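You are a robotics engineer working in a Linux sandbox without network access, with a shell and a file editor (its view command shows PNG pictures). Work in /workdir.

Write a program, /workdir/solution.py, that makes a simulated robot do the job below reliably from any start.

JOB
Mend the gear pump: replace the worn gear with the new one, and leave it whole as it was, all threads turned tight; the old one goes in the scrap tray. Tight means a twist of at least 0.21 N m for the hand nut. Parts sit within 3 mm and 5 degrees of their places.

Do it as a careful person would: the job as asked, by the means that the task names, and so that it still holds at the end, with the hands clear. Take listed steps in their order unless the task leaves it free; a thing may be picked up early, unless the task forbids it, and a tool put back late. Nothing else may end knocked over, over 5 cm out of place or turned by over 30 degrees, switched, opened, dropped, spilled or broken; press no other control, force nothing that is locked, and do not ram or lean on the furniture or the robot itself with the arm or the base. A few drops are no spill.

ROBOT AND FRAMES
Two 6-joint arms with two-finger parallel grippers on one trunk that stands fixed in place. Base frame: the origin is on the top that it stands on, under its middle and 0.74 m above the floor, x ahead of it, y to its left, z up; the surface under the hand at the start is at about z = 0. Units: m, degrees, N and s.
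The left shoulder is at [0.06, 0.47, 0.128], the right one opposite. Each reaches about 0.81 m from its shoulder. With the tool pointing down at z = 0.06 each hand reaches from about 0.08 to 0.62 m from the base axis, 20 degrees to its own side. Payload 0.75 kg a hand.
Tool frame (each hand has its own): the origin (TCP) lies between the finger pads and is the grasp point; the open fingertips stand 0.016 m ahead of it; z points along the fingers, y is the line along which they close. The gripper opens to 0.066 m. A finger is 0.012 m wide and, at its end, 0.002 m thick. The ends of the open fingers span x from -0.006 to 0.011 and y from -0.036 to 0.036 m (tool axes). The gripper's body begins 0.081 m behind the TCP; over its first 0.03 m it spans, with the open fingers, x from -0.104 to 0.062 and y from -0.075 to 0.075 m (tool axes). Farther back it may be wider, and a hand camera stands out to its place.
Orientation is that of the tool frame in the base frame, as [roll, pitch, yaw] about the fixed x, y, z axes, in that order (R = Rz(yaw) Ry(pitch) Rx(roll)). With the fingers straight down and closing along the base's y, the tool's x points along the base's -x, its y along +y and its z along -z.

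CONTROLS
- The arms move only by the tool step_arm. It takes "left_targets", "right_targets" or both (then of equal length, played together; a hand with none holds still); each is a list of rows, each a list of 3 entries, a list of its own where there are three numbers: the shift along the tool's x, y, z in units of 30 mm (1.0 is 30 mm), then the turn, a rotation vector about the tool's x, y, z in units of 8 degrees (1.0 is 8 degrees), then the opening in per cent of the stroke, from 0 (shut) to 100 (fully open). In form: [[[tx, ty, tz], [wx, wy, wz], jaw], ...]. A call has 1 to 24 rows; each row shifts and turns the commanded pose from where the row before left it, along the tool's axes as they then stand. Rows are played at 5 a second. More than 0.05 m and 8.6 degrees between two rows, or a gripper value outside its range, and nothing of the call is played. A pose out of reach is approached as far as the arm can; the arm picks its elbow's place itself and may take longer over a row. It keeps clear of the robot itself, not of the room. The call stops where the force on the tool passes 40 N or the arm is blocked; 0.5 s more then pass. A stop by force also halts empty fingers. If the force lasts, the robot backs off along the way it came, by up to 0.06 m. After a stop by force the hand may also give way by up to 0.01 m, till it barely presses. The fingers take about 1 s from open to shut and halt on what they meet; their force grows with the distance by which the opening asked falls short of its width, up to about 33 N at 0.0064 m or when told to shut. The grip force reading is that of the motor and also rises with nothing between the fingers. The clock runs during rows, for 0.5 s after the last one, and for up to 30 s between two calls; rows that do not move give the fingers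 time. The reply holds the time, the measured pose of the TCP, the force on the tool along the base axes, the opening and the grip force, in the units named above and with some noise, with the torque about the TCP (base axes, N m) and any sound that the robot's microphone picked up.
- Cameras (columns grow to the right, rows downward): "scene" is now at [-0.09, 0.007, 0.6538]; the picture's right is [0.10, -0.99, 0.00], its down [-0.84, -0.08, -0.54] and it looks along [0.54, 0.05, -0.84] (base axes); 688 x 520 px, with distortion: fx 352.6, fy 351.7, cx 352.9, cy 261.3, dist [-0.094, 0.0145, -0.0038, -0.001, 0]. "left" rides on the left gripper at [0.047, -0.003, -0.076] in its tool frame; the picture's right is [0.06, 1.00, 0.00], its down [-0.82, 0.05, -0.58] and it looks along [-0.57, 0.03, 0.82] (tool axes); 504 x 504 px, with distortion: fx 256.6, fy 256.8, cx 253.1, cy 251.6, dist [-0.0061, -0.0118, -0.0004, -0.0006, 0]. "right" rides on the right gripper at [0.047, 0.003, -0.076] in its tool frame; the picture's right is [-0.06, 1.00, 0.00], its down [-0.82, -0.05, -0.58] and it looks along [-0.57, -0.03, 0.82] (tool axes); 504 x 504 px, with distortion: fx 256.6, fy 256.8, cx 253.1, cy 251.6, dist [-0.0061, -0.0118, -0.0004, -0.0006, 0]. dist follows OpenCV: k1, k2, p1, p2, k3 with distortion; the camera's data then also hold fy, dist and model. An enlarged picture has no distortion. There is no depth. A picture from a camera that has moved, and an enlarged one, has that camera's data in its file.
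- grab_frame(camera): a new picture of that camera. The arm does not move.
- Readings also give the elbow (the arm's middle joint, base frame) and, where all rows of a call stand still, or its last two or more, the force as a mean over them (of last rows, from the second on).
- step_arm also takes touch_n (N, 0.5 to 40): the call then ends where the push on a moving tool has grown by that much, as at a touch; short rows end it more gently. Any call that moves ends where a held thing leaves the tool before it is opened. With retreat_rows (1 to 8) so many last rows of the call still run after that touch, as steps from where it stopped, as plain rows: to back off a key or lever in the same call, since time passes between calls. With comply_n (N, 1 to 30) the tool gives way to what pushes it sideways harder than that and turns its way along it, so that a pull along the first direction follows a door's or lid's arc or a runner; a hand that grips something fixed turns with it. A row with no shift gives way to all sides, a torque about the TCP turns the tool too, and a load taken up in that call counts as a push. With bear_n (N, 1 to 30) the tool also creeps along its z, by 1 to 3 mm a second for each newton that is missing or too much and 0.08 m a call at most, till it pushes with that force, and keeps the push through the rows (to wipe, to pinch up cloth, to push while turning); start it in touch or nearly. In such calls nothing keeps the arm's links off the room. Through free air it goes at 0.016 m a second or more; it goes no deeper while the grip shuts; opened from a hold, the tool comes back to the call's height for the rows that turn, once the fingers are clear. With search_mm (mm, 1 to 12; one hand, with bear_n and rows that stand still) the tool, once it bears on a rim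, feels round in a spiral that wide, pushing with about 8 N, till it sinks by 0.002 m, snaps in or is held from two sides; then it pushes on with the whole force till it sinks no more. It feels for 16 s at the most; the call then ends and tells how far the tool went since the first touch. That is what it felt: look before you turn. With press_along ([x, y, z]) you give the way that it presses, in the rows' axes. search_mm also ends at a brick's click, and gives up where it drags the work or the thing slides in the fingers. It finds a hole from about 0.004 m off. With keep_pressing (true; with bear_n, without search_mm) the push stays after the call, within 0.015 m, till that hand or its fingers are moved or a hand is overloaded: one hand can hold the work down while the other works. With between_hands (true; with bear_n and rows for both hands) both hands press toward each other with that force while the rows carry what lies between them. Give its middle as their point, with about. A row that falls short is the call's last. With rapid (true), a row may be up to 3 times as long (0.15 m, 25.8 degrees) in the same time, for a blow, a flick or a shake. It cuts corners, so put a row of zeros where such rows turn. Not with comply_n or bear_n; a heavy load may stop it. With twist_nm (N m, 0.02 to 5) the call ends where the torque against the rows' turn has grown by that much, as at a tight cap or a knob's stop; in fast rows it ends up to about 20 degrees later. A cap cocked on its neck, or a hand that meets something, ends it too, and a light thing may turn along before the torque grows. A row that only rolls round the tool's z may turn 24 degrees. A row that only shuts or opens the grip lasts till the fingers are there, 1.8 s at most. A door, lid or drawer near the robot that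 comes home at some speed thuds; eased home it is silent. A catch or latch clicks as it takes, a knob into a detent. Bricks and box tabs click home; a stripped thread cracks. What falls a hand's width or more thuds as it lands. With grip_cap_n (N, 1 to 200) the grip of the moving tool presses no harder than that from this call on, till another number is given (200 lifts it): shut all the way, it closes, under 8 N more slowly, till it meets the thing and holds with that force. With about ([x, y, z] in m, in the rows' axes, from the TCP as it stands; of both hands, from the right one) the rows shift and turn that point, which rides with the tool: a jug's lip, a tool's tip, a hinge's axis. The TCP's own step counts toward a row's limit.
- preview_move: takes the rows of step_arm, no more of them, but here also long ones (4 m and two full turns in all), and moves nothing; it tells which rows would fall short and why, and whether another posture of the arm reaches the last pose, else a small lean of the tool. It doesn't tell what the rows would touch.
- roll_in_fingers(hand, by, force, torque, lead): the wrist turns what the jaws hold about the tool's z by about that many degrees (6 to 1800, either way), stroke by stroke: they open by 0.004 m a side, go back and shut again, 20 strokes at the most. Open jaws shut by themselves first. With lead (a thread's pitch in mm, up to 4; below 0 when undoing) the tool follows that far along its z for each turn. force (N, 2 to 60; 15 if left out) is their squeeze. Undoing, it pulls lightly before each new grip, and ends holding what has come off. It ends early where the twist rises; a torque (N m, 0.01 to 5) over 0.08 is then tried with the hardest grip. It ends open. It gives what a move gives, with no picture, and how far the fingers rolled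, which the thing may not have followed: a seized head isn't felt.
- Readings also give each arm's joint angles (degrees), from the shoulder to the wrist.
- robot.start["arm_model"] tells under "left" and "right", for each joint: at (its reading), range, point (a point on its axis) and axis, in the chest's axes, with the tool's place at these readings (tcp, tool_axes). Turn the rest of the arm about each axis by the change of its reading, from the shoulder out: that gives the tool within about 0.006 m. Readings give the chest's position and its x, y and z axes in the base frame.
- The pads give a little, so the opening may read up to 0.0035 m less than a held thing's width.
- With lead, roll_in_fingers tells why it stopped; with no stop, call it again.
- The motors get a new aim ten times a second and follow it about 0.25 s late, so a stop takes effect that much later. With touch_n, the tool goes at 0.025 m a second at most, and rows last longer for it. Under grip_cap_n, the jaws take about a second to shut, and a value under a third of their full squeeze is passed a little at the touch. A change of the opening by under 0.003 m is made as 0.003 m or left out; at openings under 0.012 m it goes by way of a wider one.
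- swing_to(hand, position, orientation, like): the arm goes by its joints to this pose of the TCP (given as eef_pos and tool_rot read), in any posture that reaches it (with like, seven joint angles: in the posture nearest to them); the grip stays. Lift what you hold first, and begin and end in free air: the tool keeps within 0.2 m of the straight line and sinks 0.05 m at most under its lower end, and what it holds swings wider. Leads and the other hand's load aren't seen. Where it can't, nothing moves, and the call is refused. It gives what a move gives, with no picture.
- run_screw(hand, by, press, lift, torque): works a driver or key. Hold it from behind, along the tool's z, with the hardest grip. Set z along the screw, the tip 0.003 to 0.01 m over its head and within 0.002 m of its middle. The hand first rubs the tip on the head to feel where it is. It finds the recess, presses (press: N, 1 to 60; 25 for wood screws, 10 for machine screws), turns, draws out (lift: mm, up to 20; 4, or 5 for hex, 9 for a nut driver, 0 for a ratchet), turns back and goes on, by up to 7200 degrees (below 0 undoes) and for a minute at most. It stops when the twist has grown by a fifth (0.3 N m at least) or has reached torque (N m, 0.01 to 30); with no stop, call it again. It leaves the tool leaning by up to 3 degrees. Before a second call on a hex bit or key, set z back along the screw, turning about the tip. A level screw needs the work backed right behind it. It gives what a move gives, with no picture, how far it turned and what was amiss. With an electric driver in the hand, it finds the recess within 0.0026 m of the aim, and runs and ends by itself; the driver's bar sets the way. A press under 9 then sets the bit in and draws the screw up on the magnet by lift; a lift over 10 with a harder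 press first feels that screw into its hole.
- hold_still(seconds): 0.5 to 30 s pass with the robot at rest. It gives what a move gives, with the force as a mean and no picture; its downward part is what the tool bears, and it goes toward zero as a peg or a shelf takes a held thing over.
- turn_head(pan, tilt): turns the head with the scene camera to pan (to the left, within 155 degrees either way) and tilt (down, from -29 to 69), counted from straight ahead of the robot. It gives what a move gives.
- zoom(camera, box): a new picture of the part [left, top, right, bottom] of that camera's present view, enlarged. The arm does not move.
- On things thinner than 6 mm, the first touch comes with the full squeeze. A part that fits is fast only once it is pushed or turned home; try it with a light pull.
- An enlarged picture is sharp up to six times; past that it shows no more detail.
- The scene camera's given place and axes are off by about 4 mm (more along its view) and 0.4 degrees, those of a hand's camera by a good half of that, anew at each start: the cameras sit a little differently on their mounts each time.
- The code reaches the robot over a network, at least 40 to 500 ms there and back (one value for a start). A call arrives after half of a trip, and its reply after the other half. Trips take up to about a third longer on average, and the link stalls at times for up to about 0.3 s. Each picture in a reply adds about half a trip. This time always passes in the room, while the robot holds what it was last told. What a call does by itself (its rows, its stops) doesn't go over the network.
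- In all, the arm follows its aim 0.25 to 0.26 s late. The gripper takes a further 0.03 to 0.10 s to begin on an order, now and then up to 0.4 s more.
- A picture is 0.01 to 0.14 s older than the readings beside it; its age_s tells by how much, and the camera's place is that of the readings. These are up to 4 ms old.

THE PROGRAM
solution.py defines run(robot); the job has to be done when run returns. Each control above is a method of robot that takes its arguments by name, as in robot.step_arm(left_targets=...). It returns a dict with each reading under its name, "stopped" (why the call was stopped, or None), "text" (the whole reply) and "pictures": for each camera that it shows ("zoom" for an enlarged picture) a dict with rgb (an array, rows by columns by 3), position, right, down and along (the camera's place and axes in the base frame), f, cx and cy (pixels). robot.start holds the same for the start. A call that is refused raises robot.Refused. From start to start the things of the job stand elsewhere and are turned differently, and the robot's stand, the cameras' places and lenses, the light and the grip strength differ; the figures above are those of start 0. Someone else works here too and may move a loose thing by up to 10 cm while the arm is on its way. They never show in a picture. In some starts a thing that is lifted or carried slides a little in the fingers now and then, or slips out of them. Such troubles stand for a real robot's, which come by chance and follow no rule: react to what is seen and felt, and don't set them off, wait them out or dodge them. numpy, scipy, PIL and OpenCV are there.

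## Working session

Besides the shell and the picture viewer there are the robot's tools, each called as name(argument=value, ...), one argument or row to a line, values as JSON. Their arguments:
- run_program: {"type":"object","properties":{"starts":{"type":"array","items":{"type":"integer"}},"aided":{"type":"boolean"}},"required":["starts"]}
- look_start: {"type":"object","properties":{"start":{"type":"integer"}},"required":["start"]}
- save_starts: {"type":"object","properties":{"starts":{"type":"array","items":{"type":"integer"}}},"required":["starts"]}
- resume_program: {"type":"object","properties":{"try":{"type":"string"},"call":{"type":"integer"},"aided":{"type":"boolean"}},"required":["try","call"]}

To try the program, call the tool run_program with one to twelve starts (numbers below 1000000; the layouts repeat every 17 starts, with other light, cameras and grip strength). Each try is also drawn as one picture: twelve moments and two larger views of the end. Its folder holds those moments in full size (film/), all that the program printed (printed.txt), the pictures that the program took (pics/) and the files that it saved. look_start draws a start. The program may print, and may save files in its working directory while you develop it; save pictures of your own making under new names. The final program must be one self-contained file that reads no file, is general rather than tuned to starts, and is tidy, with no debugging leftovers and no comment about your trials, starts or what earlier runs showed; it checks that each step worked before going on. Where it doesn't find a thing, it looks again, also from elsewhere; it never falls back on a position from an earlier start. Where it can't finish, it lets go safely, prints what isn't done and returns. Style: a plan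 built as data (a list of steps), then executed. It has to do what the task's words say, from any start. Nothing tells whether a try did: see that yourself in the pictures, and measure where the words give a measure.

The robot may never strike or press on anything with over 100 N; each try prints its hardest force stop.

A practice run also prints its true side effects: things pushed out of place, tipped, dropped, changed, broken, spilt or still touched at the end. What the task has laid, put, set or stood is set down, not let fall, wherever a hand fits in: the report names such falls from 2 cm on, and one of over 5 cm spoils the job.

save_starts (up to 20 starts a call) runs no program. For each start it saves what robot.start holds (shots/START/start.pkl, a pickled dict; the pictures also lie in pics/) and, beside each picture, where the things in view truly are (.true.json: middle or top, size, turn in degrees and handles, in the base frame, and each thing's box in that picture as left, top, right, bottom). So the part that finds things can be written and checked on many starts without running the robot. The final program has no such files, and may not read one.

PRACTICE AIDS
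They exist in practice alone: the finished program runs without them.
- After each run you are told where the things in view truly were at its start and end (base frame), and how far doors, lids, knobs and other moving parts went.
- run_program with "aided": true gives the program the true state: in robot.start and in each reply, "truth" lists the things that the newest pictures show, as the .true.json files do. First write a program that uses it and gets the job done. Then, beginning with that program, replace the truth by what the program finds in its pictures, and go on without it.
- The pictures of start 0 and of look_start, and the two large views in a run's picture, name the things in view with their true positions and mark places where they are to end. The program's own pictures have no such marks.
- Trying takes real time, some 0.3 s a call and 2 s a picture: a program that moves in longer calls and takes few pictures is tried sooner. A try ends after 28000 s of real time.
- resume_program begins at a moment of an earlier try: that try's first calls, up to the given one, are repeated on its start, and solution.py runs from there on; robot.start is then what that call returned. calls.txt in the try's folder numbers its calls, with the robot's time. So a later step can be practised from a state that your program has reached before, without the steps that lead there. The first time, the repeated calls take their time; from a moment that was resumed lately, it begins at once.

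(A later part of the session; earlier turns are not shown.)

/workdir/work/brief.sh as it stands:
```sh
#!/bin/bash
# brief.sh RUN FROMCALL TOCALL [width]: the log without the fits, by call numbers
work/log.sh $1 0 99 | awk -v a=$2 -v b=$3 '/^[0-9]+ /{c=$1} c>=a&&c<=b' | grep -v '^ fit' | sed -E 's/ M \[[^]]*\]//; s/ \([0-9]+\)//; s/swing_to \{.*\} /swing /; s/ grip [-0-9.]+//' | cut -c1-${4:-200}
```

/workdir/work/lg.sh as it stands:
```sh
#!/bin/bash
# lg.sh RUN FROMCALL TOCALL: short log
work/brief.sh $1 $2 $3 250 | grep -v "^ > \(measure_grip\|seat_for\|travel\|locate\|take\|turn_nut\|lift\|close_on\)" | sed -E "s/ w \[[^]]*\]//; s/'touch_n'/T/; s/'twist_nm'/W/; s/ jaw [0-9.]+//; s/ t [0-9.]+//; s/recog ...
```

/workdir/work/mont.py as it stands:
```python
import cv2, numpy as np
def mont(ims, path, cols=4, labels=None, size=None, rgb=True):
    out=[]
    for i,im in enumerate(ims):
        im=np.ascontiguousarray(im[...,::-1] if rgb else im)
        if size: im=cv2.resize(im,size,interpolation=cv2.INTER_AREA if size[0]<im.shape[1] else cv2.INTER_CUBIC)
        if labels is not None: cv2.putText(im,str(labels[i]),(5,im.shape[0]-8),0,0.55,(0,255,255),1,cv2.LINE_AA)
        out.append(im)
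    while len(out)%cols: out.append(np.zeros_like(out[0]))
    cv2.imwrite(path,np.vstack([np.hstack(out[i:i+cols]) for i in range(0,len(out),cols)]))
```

```bash
cd /workdir && work/lg.sh 044_114 101 150 170 | head -90; cat > work/films.py <<'EOF'
import sys,cv2,glob,numpy as np
sys.path.insert(0,'/workdir/work')
from mont import mont
ims=[cv2.imread(p) for p in sys.argv[3:]]
mont(ims,'/workdir/work/a.png',int(sys.argv[1]),size=(int(sys.argv[2]),int(int(sys.argv[2])*ims[0].shape[0]/ims[0].shape[1])),rgb=False)
EOF
ls runs/044_start114/pics | tail -8; ls runs/044_start109/pics | tail -5; ls runs/044_start108/pics | sed -n 55,70p
```

```text
101 rows 3 d [-0.06 0.63 -9.98] F [-0.6 0.2 -9.1] open 0.0 q5 -30.8 tip [-0.64 22.81 126.49] yaw -6.1 tilt [-0.89 -0.4]
102 grab_frame {'camera': 'scene'}
PRINT drop cover c101 [([-1, 73, 27], -177, 48)]
lift off the cover: the fingers hold nothing
 > recover
 > let_go
103 {'grip_cap_n': 200} rows 3 d [0.5 -1.42 4.58] F [-1.9 -1. -0.5] open 66.1 q5 -30.7 tip [-1.19 23.65 126.74] yaw -6.1 tilt [-0.98 -0.29]
104 rows 1 d [-0.55 -0.69 -0.24] F [-1.1 -1. -1.5] open 66.1 q5 -30.7 tip [-1.19 23.65 126.84] yaw -6.1 tilt [-0.98 -0.29]
105 rows 5 d [0.94 1.02 -0.23] F [-4.9 6.4 -6.] open 66.1 q5 -30.8 tip [0.81 24.5 127.62] yaw -6.1 tilt [-0.47 -0.02]
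 rec cover False sup 0.23 tilt 1 [15.53 -0.62 76.76]
 TRUE pump cover [0. 70. 27.] yaw -177.0 tilt 48 [0.0, 0.054]
 > search
 > inspect
108 rows 7 d [49.05 39.04 2.25] F [6.2 -10.3 0.9] open 66.1 q5 -30.3 tip [44.59 -17.23 127.8] yaw 6.4 tilt [-0.19 -0.42]
109 rows 7 d [-19.87 -79.68 22.03] F [3.1 -4.9 4.7] open 66.1 q5 -19.6 tip [23.38 58.17 104.5] yaw 0.1 tilt [-0.44 -0.32]
 > outlines [-15.45 59.6 0.]
 > identify first fit 30
 rec cover True sup 0.90 tilt 48 [0.14 69.34 26.13]
 TRUE pump cover [0. 70. 27.] yaw -177.0 tilt 48 [0.0, 0.054]
 > slide_clear
 > reach_round
111 rows 21 d [25.15 -56.92 7.87] F [-0.1 -2.2 6.9] open 66.1 q5 52.7 tip [36.49 75.66 67.75] yaw 3.3 tilt [1.86 -42.25]
112 {T: 25} rows 3 d [4.18 -25.27 23.42] F [-3.1 -1.8 6.6] open 66.1 q5 58.5 tip [38.21 74.02 33.71] yaw 3.1 tilt [2.25 -42.34]
 rec cover True sup 0.99 tilt 48 [1.54 67.17 26.66]
 TRUE pump cover [0. 70. 27.] yaw -177.0 tilt 48 [0.0, 0.054]
114 rows 1 d [-0.79 -2.92 -1.37] F [2.9 4.4 3.2] open 66.1 q5 58.9 tip [39.63 74.49 31.43] yaw 3.2 tilt [2.61 -42.4]
115 {T: 25} rows 5 d [2.83 0.75 17.73] F [-1.7 -2. 3.] open 65.3 q5 59.4 tip [39.69 68.93 25.66] yaw 3.0 tilt [2.5 -42.37]
 STOP row 5 (left hand): the force on the tool changed by as much as was asked
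116 swing F [4.8 4.5 
PRINT lift off the cover: the hand met something
 > recover
 > let_go
117 {'grip_cap_n': 200} rows 3 d [-0.11 0.21 -0.05] F [-3.2 -1.1 -1.7] open 65.8 q5 59.0 tip [39.47 68.83 25.95] yaw 2.8 tilt [2.48 -42.36]
118 rows 8 d [-4.55 76.62 -65.27] F [0. 0.4 -9.7] open 66.1 q5 40.9 tip [38.27 69.8 119.91] yaw 2.6 tilt [2.26 -42.08]
119 rows 18 d [-20.1 24.86 51.88] F [-0.5 -2. 6.1] open 66.1 q5 -14.5 tip [-1.98 58.76 86.15] yaw 3.0 tilt [-0.65 -0.36]
 rec cover True sup 0.87 tilt 48 [0.48 68.98 26.03]
 TRUE pump cover [0. 70. 27.] yaw -177.0 tilt 48 [0.0, 0.054]
 > reach_round
121 rows 21 d [12.93 -72.1 -10.07] F [-1.9 -2.5 5.6] open 66.1 q5 51.0 tip [-4.82 77.46 62.39] yaw 3.4 tilt [2.01 -42.22]
122 {T: 25} rows 3 d [4.05 -26.43 23.24] F [-1.9 -2.8 6.1] open 66.1 q5 56.7 tip [-2.73 76.72 27.61] yaw 3.2 tilt [2.37 -42.43]
 rec cover True sup 1.00 tilt 48 [1.19 67.5 27.35]
 TRUE pump cover [0. 70. 27.] yaw -177.0 tilt 48 [0.0, 0.054]
124 rows 1 d [-5.92 8.02 -6.07] F [0.2 0.4 -9.6] open 66.1 q5 55.9 tip [-2.62 75.09 28.64] yaw 3.0 tilt [2.39 -42.34]
125 {T: 25} rows 5 d [7.3 -5.47 22.58] F [3.5 1.9 1.4] open 65.8 q5 56.0 tip [-3. 72.53 26.02] yaw 2.7 tilt [2.29 -42.36]
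 STOP row 5 (left hand): the force on the tool changed by as much as was asked
126 swing F [1.2 3.3 -1.
PRINT lift off the cover: the hand met something
 > recover
 > let_go
127 {'grip_cap_n': 200} rows 3 d [-0.1 -0.01 0.] F [0.9 3.2 -2.7] open 65.8 q5 55.8 tip [-3.01 72.72 26.01] yaw 2.6 tilt [2.28 -42.36]
128 rows 8 d [-4.43 76.66 -65.73] F [-0.6 1.3 -9.2] open 66.1 q5 39.6 tip [-3.62 73.9 119.06] yaw 2.4 tilt [2.06 -42.07]
129 rows 17 d [17.64 8.92 54.04] F [-0.5 -2.1 7.1] open 66.1 q5 -14.5 tip [-3.27 59.27 88.44] yaw 2.8 tilt [-0.64 -0.45]
 rec cover True sup 0.87 tilt 48 [0.59 69.05 25.88]
 TRUE pump cover [0. 70. 27.] yaw -177.0 tilt 48 [0.0, 0.054]
 > slide_clear
 > reach_round
131 rows 21 d [41.5 -40.15 -11.5] F [-1.2 -1.6 6.1] open 66.1 q5 52.1 tip [35.75 73.3 68.78] yaw 3.1 tilt [1.69 -42.18]
132 {T: 25} rows 3 d [3.71 -26.48 22.37] F [-0.5 -3.3 6.5] open 66.1 q5 58.6 tip [38.39 73.98 33.44] yaw 2.9 tilt [2.4 -42.61]
 rec cover True sup 0.98 tilt 132 [1.83 58.48 18.85]
 TRUE pump cover [0. 70. 27.] yaw -177.0 tilt 48 [0.0, 0.054]
134 rows 1 d [-0.99 -2.13 -0.79] F [1.7 6.6 3.9] open 66.1 q5 58.7 tip [40.22 74.61 31.37] yaw 3.2 tilt [2.88 -42.45]
135 {T: 25} rows 4 d [2.77 0.94 17.76] F [-0.6 -1.9 1.5] open 65.3 q5 59.1 tip [39.35 68.9 25.91] yaw 3.0 tilt [2.71 -42.48]
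 STOP row 4 (left hand): the force on the tool changed by as much as was asked
136 swing F [3.3 7. -1
PRINT lift off the cover: the hand met something
 > recover
 > let_go
137 {'grip_cap_n': 200} rows 3 d [-0.1 0.15 -0.12] F [-3.5 -1.2 -1.5] open 65.8 q5 58.9 tip [39.28 68.8 26.1] yaw 2.9 tilt [2.77 -42.48]
138 rows 8 d [-4.03 76.94 -65.25] F [0.2 -0.1 -8.3] open 66.1 q5 40.6 tip [38.47 69.55 121.41] yaw 2.4 tilt [2.25 -42.21]
139 rows 18 d [-20.32 25.25 52.85] F [-1. -1.3 6.5] open 66.1 q5 -14.2 tip [-3.22 58.58 87.04] yaw 3.1 tilt [-0.92 -0.58]
 rec cover True sup 0.88 tilt 48 [0.17 69. 25.92]
 TRUE pump cover [0. 70. 27.] yaw -177.0 tilt 48 [0.0, 0.054]
 > reach_round
141 rows 23 d [-20.27 72.29 -10.46] F [-0.4 -2.6 6.6] open 66.1 q5 -128.2 tip [1.73 77.89 63.31] yaw -176.5 tilt [1.99 -42.37]
142 {T: 25} rows 3 d [-4.61 26.15 23.89] F [-3.1 -1.5 6.8] open 66.1 q5 -122.7 tip [3.48 75.87 28.41] yaw -176.8 tilt [2.47 -42.71]
 rec cover True sup 1.00 tilt 48 [0.05 67.4 26.73]
 TRUE pump cover [0. 70. 27.] yaw -177.0 tilt 48 [0.0, 0.054]
144 {T: 25} rows 5 d [-0.49 -0.86 16.14] F [-1.8 1.3 2.4] open 65.5 q5 -122.6 tip [3.46 73.67 26.] yaw -177.2 tilt [2.22 -42.59]
 STOP row 5 (left hand): the force on the tool changed by as much as was asked
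145 swing F [2.
PRINT lift off the cover: the hand met something
 > recover
 > let_go
146 {'grip_cap_n': 200} rows 3 d [0.11 -0.14 0.01] F [-0.5 1.2 -1.2] open 65.8 q5 -122.9 tip [3.34 73.57 26.19] yaw -177.3 tilt [2.21 -42.59]
147 rows 8 d [5.35 -77.44 -65.4] F [-0.7 0.6 -8.3] open 66.1 q5 -139.1 tip [2.67 74.4 119.42] yaw -177.6 tilt [1.73 -42.38]
148 rows 21 d [9.67 20.13 55.59] F [-0.6 -0.9 7.9] open 66.1 q5 -14.5 tip [-5.71 58.92 86.57] yaw 2.7 tilt [-0.55 -0.35]
 rec cover True sup 0.85 tilt 48 [0.23 68.9 26.18]
 TRUE pump cover [0. 70. 27.] yaw -177.0 tilt 48 [0.0, 0.054]
 > slide_clear
 > reach_round
182_zoom.json
182_zoom.png
192_zoom.json
192_zoom.png
196_zoom.json
196_zoom.png
203_zoom.json
203_zoom.png
208_zoom.png
216_zoom.json
216_zoom.png
224_zoom.json
224_zoom.png
114_zoom.json
114_zoom.png
118_zoom.json
118_zoom.png
119_zoom.json
119_zoom.png
121_zoom.json
121_zoom.png
122_zoom.json
122_zoom.png
129_zoom.json
129_zoom.png
130_zoom.json
130_zoom.png
134_scene.json
134_scene.png
```

```bash
cd /workdir && ls runs/044_start114/film runs/044_start109/film runs/044_start108/film | tr '\n' ' '; ls runs/044_start114/pics/ | grep png | sed -n '28,40p' | tr '\n' ' '; ls runs/044_start109/pics/ | grep png | sed -n '36,46p' | tr '\n' ' '; ls runs/044_start108/pics/ | grep png | sed -n '36,46p' | tr '\n' ' '
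```

```text
runs/044_start108/film: 00_0s.png 01_40s.png 02_72s.png 03_113s.png 04_167s.png 05_209s.png 06_292s.png 07_414s.png 08_649s.png 09_935s.png 10_1090s.png 11_1280s.png  runs/044_start109/film: 00_0s.png 01_21s.png 02_46s.png 03_78s.png 04_97s.png 05_125s.png 06_151s.png 07_191s.png 08_220s.png 09_259s.png 10_305s.png 11_361s.png  runs/044_start114/film: 00_0s.png 01_15s.png 02_39s.png 03_71s.png 04_94s.png 05_115s.png 06_140s.png 07_168s.png 08_204s.png 09_267s.png 10_315s.png 11_359s.png 112_zoom.png 113_zoom.png 115_zoom.png 116_zoom.png 121_zoom.png 122_zoom.png 126_scene.png 130_zoom.png 131_zoom.png 134_zoom.png 138_zoom.png 146_zoom.png 149_zoom.png 141_zoom.png 142_zoom.png 145_zoom.png 146_zoom.png 151_zoom.png 152_zoom.png 157_scene.png 161_zoom.png 162_zoom.png 165_left.png 166_zoom.png 138_zoom.png 141_zoom.png 142_zoom.png 145_zoom.png 146_zoom.png 150_zoom.png 151_zoom.png 156_scene.png 161_zoom.png 162_zoom.png 166_zoom.png 
```

```bash
cd /workdir && python3 work/films.py 3 480 runs/044_start114/pics/130_zoom.png runs/044_start109/pics/161_zoom.png runs/044_start108/pics/161_zoom.png runs/044_start114/pics/134_zoom.png runs/044_start109/pics/166_zoom.png runs/044_start108/pics/166_zoom.png; work/lg.sh 044_109 128 191 150 | grep -v "^ > \|swing\|TRUE" | head -70
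```

```text
128 rows 3 d [-0.5 -0.38 -9.98] F [0.7 -2.3 -9.5] open 0.0 q5 -8.0 tip [-7.26 76.55 129.32] yaw 23.6 tilt [-0.72 -0.6]
129 grab_frame {'camera': 'scene'}
PRINT drop bearing plate c128 [([-12, 77, 18], -180, 33)]
lift off the bearing plate: the fingers hold nothing
130 {'grip_cap_n': 200} rows 3 d [2.19 -0.48 3.7] F [1.7 -4. -2.4] open 65.6 q5 -8.0 tip [-7.25 76.5 129.53] yaw 23.6 tilt [-0.72 -0.61]
131 rows 1 d [0.01 0.02 -0.2] F [1.6 -3.3 -2.7] open 65.6 q5 -8.0 tip [-7.25 76.49 129.64] yaw 23.6 tilt [-0.72 -0.61]
132 rows 7 d [1.75 4.06 68.03] F [-0.3 -0.8 6.8] open 65.6 q5 -8.1 tip [-8.55 76.69 65.96] yaw 23.6 tilt [-1.22 -0.71]
 rec bearing plate False sup 0.41 tilt 1 [-4.94 95.35 13.43]
135 rows 8 d [-14.7 33.51 -52.96] F [-8.1 7.8 -5.2] open 65.6 q5 -8.0 tip [-0.52 39.73 114.79] yaw 31.4 tilt [-0.67 -0.58]
136 rows 9 d [10.61 -41.57 -89.63] F [2. -2.3 -7.8] open 65.6 q5 -31.2 tip [-2.36 79. 202.54] yaw 0.5 tilt [0.44 0.22]
137 grab_frame {'camera': 'left'}
139 rows 8 d [92.97 72.41 -5.64] F [7. -6. 4.3] open 65.6 q5 -62.1 tip [97.54 8.2 204.78] yaw 0.2 tilt [0.06 -0.08]
140 grab_frame {'camera': 'left'}
142 rows 8 d [-95.81 -17.94 3.7] F [-5.2 7.8 -5.7] open 65.6 q5 -62.0 tip [4.99 42.61 206.69] yaw -22.4 tilt [-0.3 -0.29]
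143 rows 8 d [-46.71 -32.91 106.25] F [2.1 -0.6 6.5] open 65.6 q5 -26.5 tip [-44.22 82.8 108.68] yaw -0.1 tilt [-0.94 -0.56]
 rec bearing plate True sup 1.00 tilt 33 [-15.19 70.1 19.47]
145 rows 11 d [-22.77 65.03 22.36] F [5.6 -9.2 14.5] open 65.2 q5 -54.6 tip [-66.61 55.24 69.07] yaw -1.1 tilt [-1.29 30.28]
146 {T: 25} rows 3 d [3.28 18.84 29.82] F [5.1 -13.8 20.2] open 65.0 q5 -58.3 tip [-72.95 56.96 38.25] yaw -2.6 tilt [-1.88 30.19]
 rec bearing plate True sup 1.00 tilt 33 [-12.92 68.7 15.92]
148 rows 3 d [5.48 -1.67 2.61] F [14.9 -27.9 23.6] open 64.8 q5 -58.6 tip [-72.92 56.79 37.85] yaw -2.8 tilt [-2.04 29.95]
149 rows 3 d [2.01 -0.57 0.42] F [8.3 -23.1 24.9] open 64.8 q5 -58.7 tip [-72.9 56.76 37.75] yaw -2.8 tilt [-2.04 29.87]
150 {T: 25} rows 8 d [0.27 -1.9 18.27] F [-4.4 1.4 -0.6] open 65.6 q5 -59.0 tip [-74.54 56.34 34.26] yaw -3.0 tilt [-2.52 28.96]
 STOP row 6 (left hand): the force on the tool changed by as much as was asked
PRINT lift off the bearing plate: the hand met something
152 {'grip_cap_n': 200} rows 3 d [0.08 -0.06 -0.09] F [-4.6 1.6 -1.1] open 65.6 q5 -59.1 tip [-74.12 56.46 34.57] yaw -3.3 tilt [-2.36 29.07]
153 rows 7 d [-8.55 -45.35 -75.92] F [-0.1 -0.1 -8.5] open 65.6 q5 -52.6 tip [-72.59 55.63 115.1] yaw -2.9 tilt [-1.81 28.97]
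154 rows 9 d [63.54 -15.35 69.39] F [1.3 -0.3 6.6] open 65.6 q5 -32.3 tip [-16.47 68.83 70.24] yaw -0.4 tilt [-0.4 -0.32]
 rec bearing plate True sup 0.98 tilt 33 [-15.03 70. 19.05]
156 rows 13 d [-8.88 51.27 -13.02] F [0.7 0.3 3.3] open 65.6 q5 -57.4 tip [-18.42 55.41 69.86] yaw -0.2 tilt [0.03 30.54]
 STOP row 13 (left hand): the force on the tool passed its limit at 40 N (the readings are from after the stop)
PRINT lift off the bearing plate: row 13 (left hand): the force on the tool passed its limit at 40 N (the readings are from after the stop)
158 {'grip_cap_n': 200} rows 3 d [-0.01 -0.05 -0.08] F [-0.1 -1.8 0.2] open 65.6 q5 -57.6 tip [-18.31 55.41 69.96] yaw -0.3 tilt [0. 30.54]
159 rows 5 d [-0.82 -27.47 -45.32] F [-0.5 0. -9.2] open 65.6 q5 -54.1 tip [-16.03 55.29 115.78] yaw 0.0 tilt [0.33 30.22]
160 rows 19 d [-12.71 18.92 69.27] F [2. 0.7 6.] open 65.6 q5 148.1 tip [-12.27 72.13 69.79] yaw -180.0 tilt [-0.41 -0.33]
 rec bearing plate True sup 1.00 tilt 34 [-15.46 70.83 19.5]
162 rows 22 d [37.65 45.35 -12.31] F [7.9 -1.7 27.5] open 63.6 q5 -63.0 tip [24.28 56.84 68.25] yaw -0.4 tilt [0.01 30.9]
163 {T: 25} rows 3 d [0.5 16.75 30.97] F [-4.6 3.1 3.9] open 65.0 q5 -62.8 tip [24.07 57.35 68.75] yaw 0.0 tilt [-0.38 30.89]
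 STOP row 2 (left hand): the force on the tool passed its limit at 56 N (the readings are from after the stop)
PRINT lift off the bearing plate: row 2 (left hand): the force on the tool passed its limit at 56 N (the readings are from after the stop)
165 {'grip_cap_n': 200} rows 3 d [0.19 0.08 -0.06] F [-2.4 -0.4 -3.5] open 66.0 q5 -62.8 tip [24.64 57.77 69.17] yaw 0.0 tilt [-0.21 30.98]
166 rows 5 d [-0.7 -28.42 -45.25] F [0.5 -0.4 -9.1] open 66.0 q5 -59.4 tip [26.04 57.89 116.13] yaw 0.5 tilt [-0. 30.88]
167 rows 20 d [25.5 29.14 68.47] F [1.3 -0.7 6.7] open 66.0 q5 147.9 tip [-11.73 71.41 70.4] yaw -179.9 tilt [-0.5 -0.33]
 rec bearing plate True sup 0.99 tilt 34 [-15.58 70.86 19.09]
169 rows 12 d [6.72 -53.18 -10.42] F [4.3 2.8 30.4] open 63.6 q5 121.6 tip [-12.2 55.44 68.83] yaw -180.0 tilt [-0.2 31.07]
170 {T: 25} rows 3 d [-0.67 -17.22 31.46] F [-5.5 5.1 1.3] open 65.4 q5 121.2 tip [-12.05 56.17 69.82] yaw -180.0 tilt [-0.45 31.32]
 STOP row 2 (left hand): the force on the tool passed its limit at 50 N (the readings are from after the stop)
PRINT lift off the bearing plate: row 2 (left hand): the force on the tool passed its limit at 50 N (the readings are from after the stop)
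172 {'grip_cap_n': 200} rows 3 d [-0.88 -0.35 -0.27] F [-4. 0.9 -0.7] open 65.6 q5 121.3 tip [-10.86 56.03 70.16] yaw 179.9 tilt [-0.15 31.33]
173 rows 5 d [1.01 28.68 -44.66] F [-0.6 -0.3 -8.] open 65.6 q5 124.9 tip [-7.58 57.27 116.91] yaw -179.6 tilt [0.04 31.01]
174 rows 18 d [-3.59 -20.44 69.83] F [0.9 -0.4 6.8] open 65.6 q5 -30.9 tip [-18.64 72.96 71.94] yaw -0.1 tilt [-0.33 -0.39]
 rec bearing plate True sup 0.99 tilt 33 [-15.2 70.2 19.15]
176 rows 20 d [-49.83 -41.77 -12.48] F [9.8 -8.3 28.6] open 64.0 q5 115.4 tip [24.03 55.06 69.08] yaw 179.1 tilt [-1.04 30.16]
177 {T: 25} rows 3 d [-5.23 -18.83 29.91] F [-4.2 3.3 4.2] open 64.8 q5 114.6 tip [24.17 55.23 69.48] yaw 178.9 tilt [-1.43 30.27]
 STOP row 2 (left hand): the force on the tool passed its limit at 51 N (the readings are from after the stop)
PRINT lift off the bearing plate: row 2 (left hand): the force on the tool passed its limit at 51 N (the readings are from after the stop)
179 {'grip_cap_n': 200} rows 3 d [-0.1 -0.39 -0.14] F [-0.2 -0.2 -2.2] open 65.2 q5 114.5 tip [24.5 55.21 69.9] yaw 178.6 tilt [-1.27 30.28]
180 rows 5 d [2.57 27.16 -45.04] F [0. 0.5 -8.7] open 65.6 q5 117.6 tip [26.61 56.39 116.27] yaw 178.9 tilt [-1.12 30.08]
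181 rows 18 d [-32.39 -31.14 69.98] F [0.1 -0.3 7.7] open 65.6 q5 -31.6 tip [-17.99 71.77 70.34] yaw -0.1 tilt [-0.52 -0.24]
 rec bearing plate True sup 1.00 tilt 33 [-14.91 70.25 19.29]
183 rows 12 d [-6.51 52.69 -10.87] F [4.7 -1.7 22.] open 63.8 q5 -57.8 tip [-17.66 57.5 67.59] yaw -0.4 tilt [0.08 30.97]
184 {T: 25} rows 3 d [0.61 17.16 31.54] F [0.5 -0.3 3.1] open 65.0 q5 -57.9 tip [-18.05 58.33 67.6] yaw 0.0 tilt [-0.38 30.97]
 STOP row 2 (left hand): the force on the tool passed its limit at 42 N (the readings are from after the stop)
PRINT lift off the bearing plate: row 2 (left hand): the force on the tool passed its limit at 42 N (the readings are from after the stop)
186 {'grip_cap_n': 200} rows 3 d [0.2 -0.27 -0.06] F [0.9 0.5 3.7] open 65.8 q5 -57.7 tip [-16.78 58.1 68.33] yaw -0.1 tilt [-0.08 30.97]
187 rows 5 d [0.25 -28.5 -47.13] F [-0.2 -1.3 -9.] open 66.0 q5 -54.0 tip [-13.99 57.17 115.17] yaw 0.3 tilt [0.43 30.7]
188 rows 19 d [-10.36 19.22 68.08] F [1.3 0.2 6.] open 66.0 q5 148.2 tip [-10.7 73.3 72.59] yaw -179.9 tilt [-0.61 -0.35]
 rec bearing plate True sup 0.99 tilt 33 [-15.26 70.8 19.44]
190 rows 12 d [48.71 -50.52 -10.49] F [-0.3 -1.2 4.7] open 64.8 q5 128.9 tip [-54.95 59.15 91.89] yaw -178.8 tilt [-1.04 30.69]
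 STOP row 12 (left hand): the force on the tool passed its limit at 52 N (the readings are from after the stop)
PRINT lift off the bearing plate: row 12 (left hand): the force on the tool passed its limit at 52 N (the readings are from after the stop)
```

View /workdir/work/a.png

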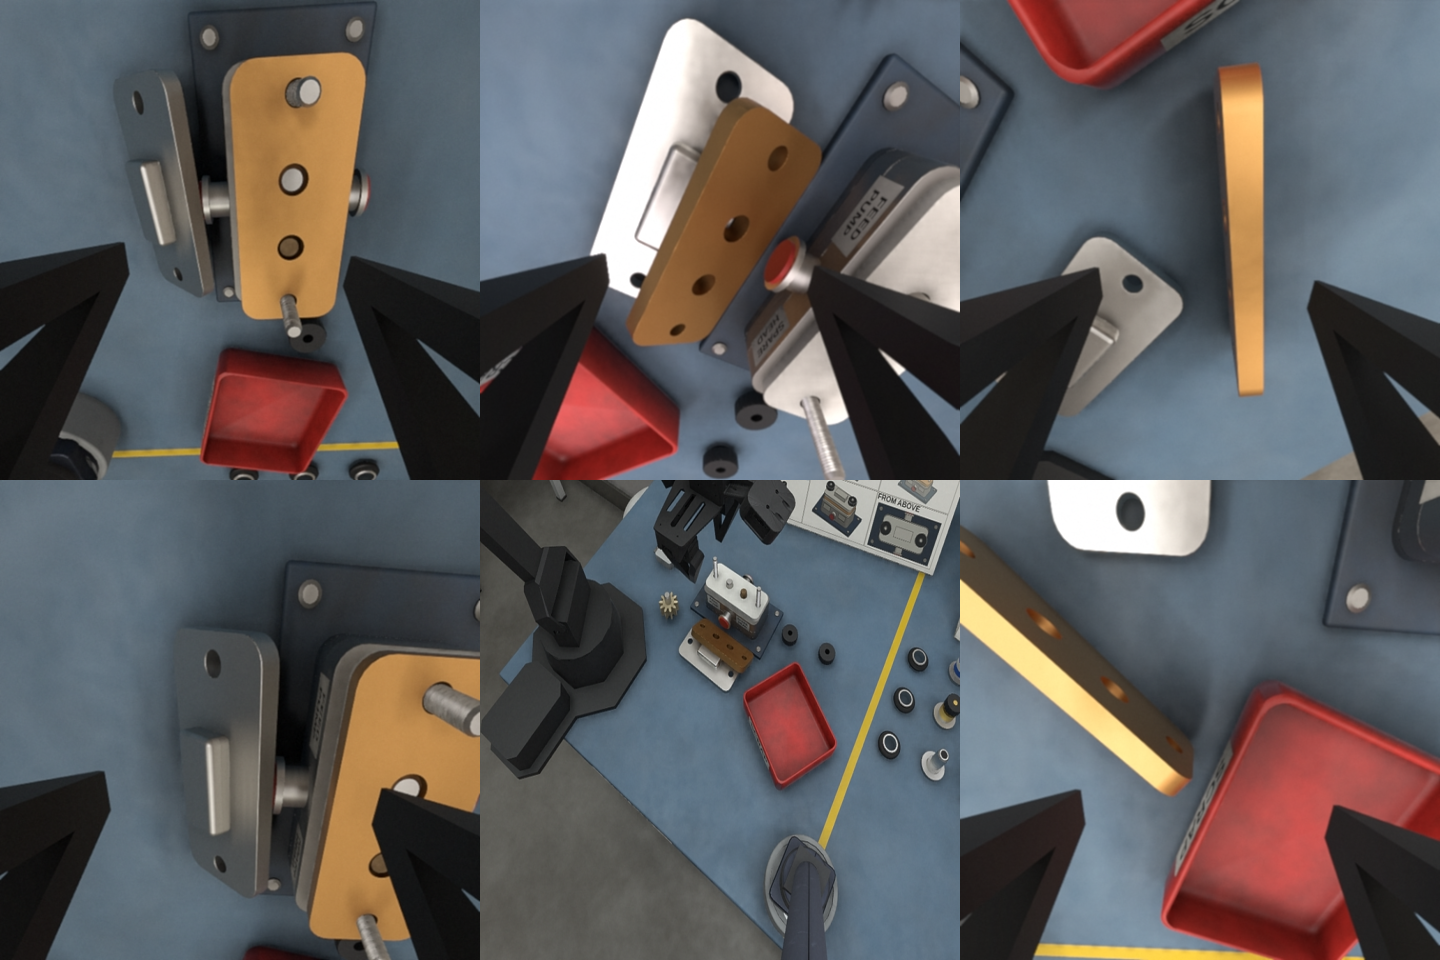

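```bash
cd /workdir && sed -n '/^def corners_of/,$p' src/20_solids.py; sed -n '/^def best_outlines/,/^def [a-z_]*(.*:$/p' src/30_view.py; sed -n '/^def patches/,/^def [a-z_]*(.*:$/p' src/30_view.py; cat work/lib.py work/state.py
```

```text
def corners_of(shape, pose):
    return apply(pose, np.vstack([lifted(s.rim[0], z) for s in shape for z in (s.bottom, s.top)]))


def clearance(points, things):
    """The least distance of each set of points from these (shape, pose) pairs."""
    least = np.full(points.shape[:-2], np.inf)
    for shape, pose in things:
        local = apply(inv(pose), points)
        for solid in shape:
            beyond = np.maximum(local[..., 2] - solid.top, solid.bottom - local[..., 2])
            least = np.minimum(least, np.maximum(solid.gap(local[..., :2]), beyond).min(-1))
    return least
def best_outlines(view, shape, colour, guesses, slack):
    """Guesses that each lean another way, slid by up to slack so that their outline covers the colour; the best first.

    The shape's first solid has that colour; the others may be of steel.
    """
    reach = 12
    step = max(2, slack * view.focal[0] / norm((guesses[0] - view.pose)[:3, 3]) / reach)
    tints = view.tints(np.dstack(np.meshgrid(*(np.arange(0, size, step) for size in view.size))))
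    own = colour.likeness(tints)
    gains = [np.pad((np.minimum(likeness, 0.4) - 0.2) * np.isfinite(tints[..., 0]), reach).astype(np.float32)
             for likeness in (own, np.maximum(own, STEEL.likeness(tints)))]
    ranked = []
    for guess in guesses:
        body, *more = (filled(own.shape, view.pixels_of(corners_of([solid], guess)) / step) for solid in shape)
        masks = body, np.any([body] + more, 0) & ~body
        score = sum(cv2.matchTemplate(gain, mask.astype(np.float32), cv2.TM_CCORR) for gain, mask in zip(gains, masks))
        slide = (np.array(cv2.minMaxLoc(score)[3]) - reach) * step
        seen = inv(view.pose) @ guess
        ranked.append((score.max(), view.pose @ view.slid(seen[:3, 3], slide) @ seen))
    best = []
    for _, pose in sorted(ranked, key=lambda entry: -entry[0]):
        if all(tilt_of(inv(pose) @ other) > 12 * DEG for other in best):
            best.append(pose)
            yield pose
def patches(view, colour, size, height):
    """The places and strengths of patches with this colour and size, the clearest first."""
    likeness = colour.likeness(tints_over(view, height))
    middle, around = (ndimage.gaussian_filter(likeness, size / CELL * part) for part in (0.3, 0.7))
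    score = middle - around
    peaks = (score == ndimage.maximum_filter(score, int(size / CELL))) & (score > 0.06)
    order = np.argsort(-score[peaks])
    return list(zip(AREA[peaks][order], score[peaks][order]))


def best_outlines(view, shape, colour, guesses, slack):
import glob, sys, pickle
sys.path.insert(0,'/workdir/work')
for f in sorted(glob.glob('/workdir/src/[1-8]*.py')):
    exec(compile(open(f).read(), f, 'exec'))
from mont import mont
np.set_printoptions(precision=2, suppress=True, linewidth=170)
def tw(T):
    t=to_twist(T); return np.r_[t[:3]/MM,t[3:]/DEG]
def draw(view, items, scale=2, others=(), raw=None, gamma=1.0):
    im=view.rgb if raw is None else raw
    im=cv2.resize(((im/255.)**gamma*255).astype(np.uint8),None,fx=scale,fy=scale,interpolation=cv2.INTER_CUBIC)
    for k,(shape,pose) in enumerate(items):
        p,t=visible_edges(shape,pose,others)
        px=view.project(apply(pose,p)); px=px[view.shows(px)]
        for u in (px+0.5)*scale-0.5:
            cv2.circle(im,tuple(np.rint(u*16).astype(int)),16,[(0,255,0),(255,0,255),(255,255,0),(0,255,255),(255,80,0)][k%5],-1,cv2.LINE_AA,4)
    return im
def read_pose(r,h='left'):
    return make_pose(r[h+'_eef_pos'],Rotation.from_euler('xyz',r[h+'_tool_rot'],degrees=True).as_matrix())
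def load(d):
    L=pickle.load(open(d+'/log.pkl','rb'))
    for e in L:
        if 'view' in e:
            v=View.__new__(View); v.__dict__.update(e['view']); v.rgb=v.rgb.astype(np.float32); e['view']=v
    return L
def last(k=-1): return sorted(glob.glob('/workdir/runs/*'))[k]
import json
_F={};_J={}
def rundir(run): return glob.glob('/workdir/runs/'+run.replace('_','_start'))[0]
def fit_rec(run,n):
    """(view, record) of a logged fit"""
    d=rundir(run)
    if d not in _F: _F[d]={f['n']:f for f in pickle.load(open(d+'/fits.pkl','rb'))}
    f=_F[d][n]; v=View.__new__(View); v.__dict__.update(f['view'])
    if d not in _J: _J[d]=[(p,json.load(open(p))) for p in sorted(glob.glob(d+'/pics/*.json')) if 'true' not in p]
    g=[min(_J[d],key=lambda e:abs(e[1]['cx']-v.centre[0])+abs(e[1]['cy']-v.centre[1])+abs(e[1].get('f',e[1].get('fx'))-v.focal[0])+20*norm(np.array(e[1]['position'])-v.pose[:3,3])+.002*abs(int(e[0].split('/')[-1].split('_')[0])-f['call']*1.17))[0][:-5]+'.png']
    v.raw=cv2.imread(g[0])[...,::-1].astype(np.float32); v.rgb=cv2.GaussianBlur(v.raw,(0,0),.7); v.blocked=cv2.imdecode(f['blocked'],0)
    return v,f
def others_of(f): return [(globals()[k],p) for k,p in f['others'] if k]
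def show_pose(T,P=np.eye(4)):
    T=inv(P)@T; return '%s yaw %.1f tilt %.1f %s'%(T[:3,3]/MM,yaw_of(T)/DEG,tilt_of(T)/DEG,T[:3,2])
from lib import *
class Fake:
    Refused=KeyError
    def preview_move(s,**k): return {'text':'every row is in reach'}
def state(run,n):
    s=pickle.load(open(rundir(run)+'/ckpt_%02d.pkl'%n,'rb'))
    def new(cls,d): o=cls.__new__(cls); o.__dict__.update(d); return o
    view=lambda d:new(View,dict(d,blocked=np.zeros(d['blocked'],np.uint8)))
    robot=Fake(); arm=new(Arm,dict(s['arm'],robot=robot))
    b=new(Bench,dict(s['bench'],robot=robot,arm=arm,things=loose_things(),scene=view(s['scene']),eye=new(HandCamera,dict(s['eye'],robot=robot,arm=arm,lens=view(s['lens'])))))
    for k,v in s['things'].items(): b.things[k].home,b.things[k].pose=v[:2]
    b.held=b.things.get(s['held'])
    return new(Fitter,dict(arm=arm,bench=b)),b
```

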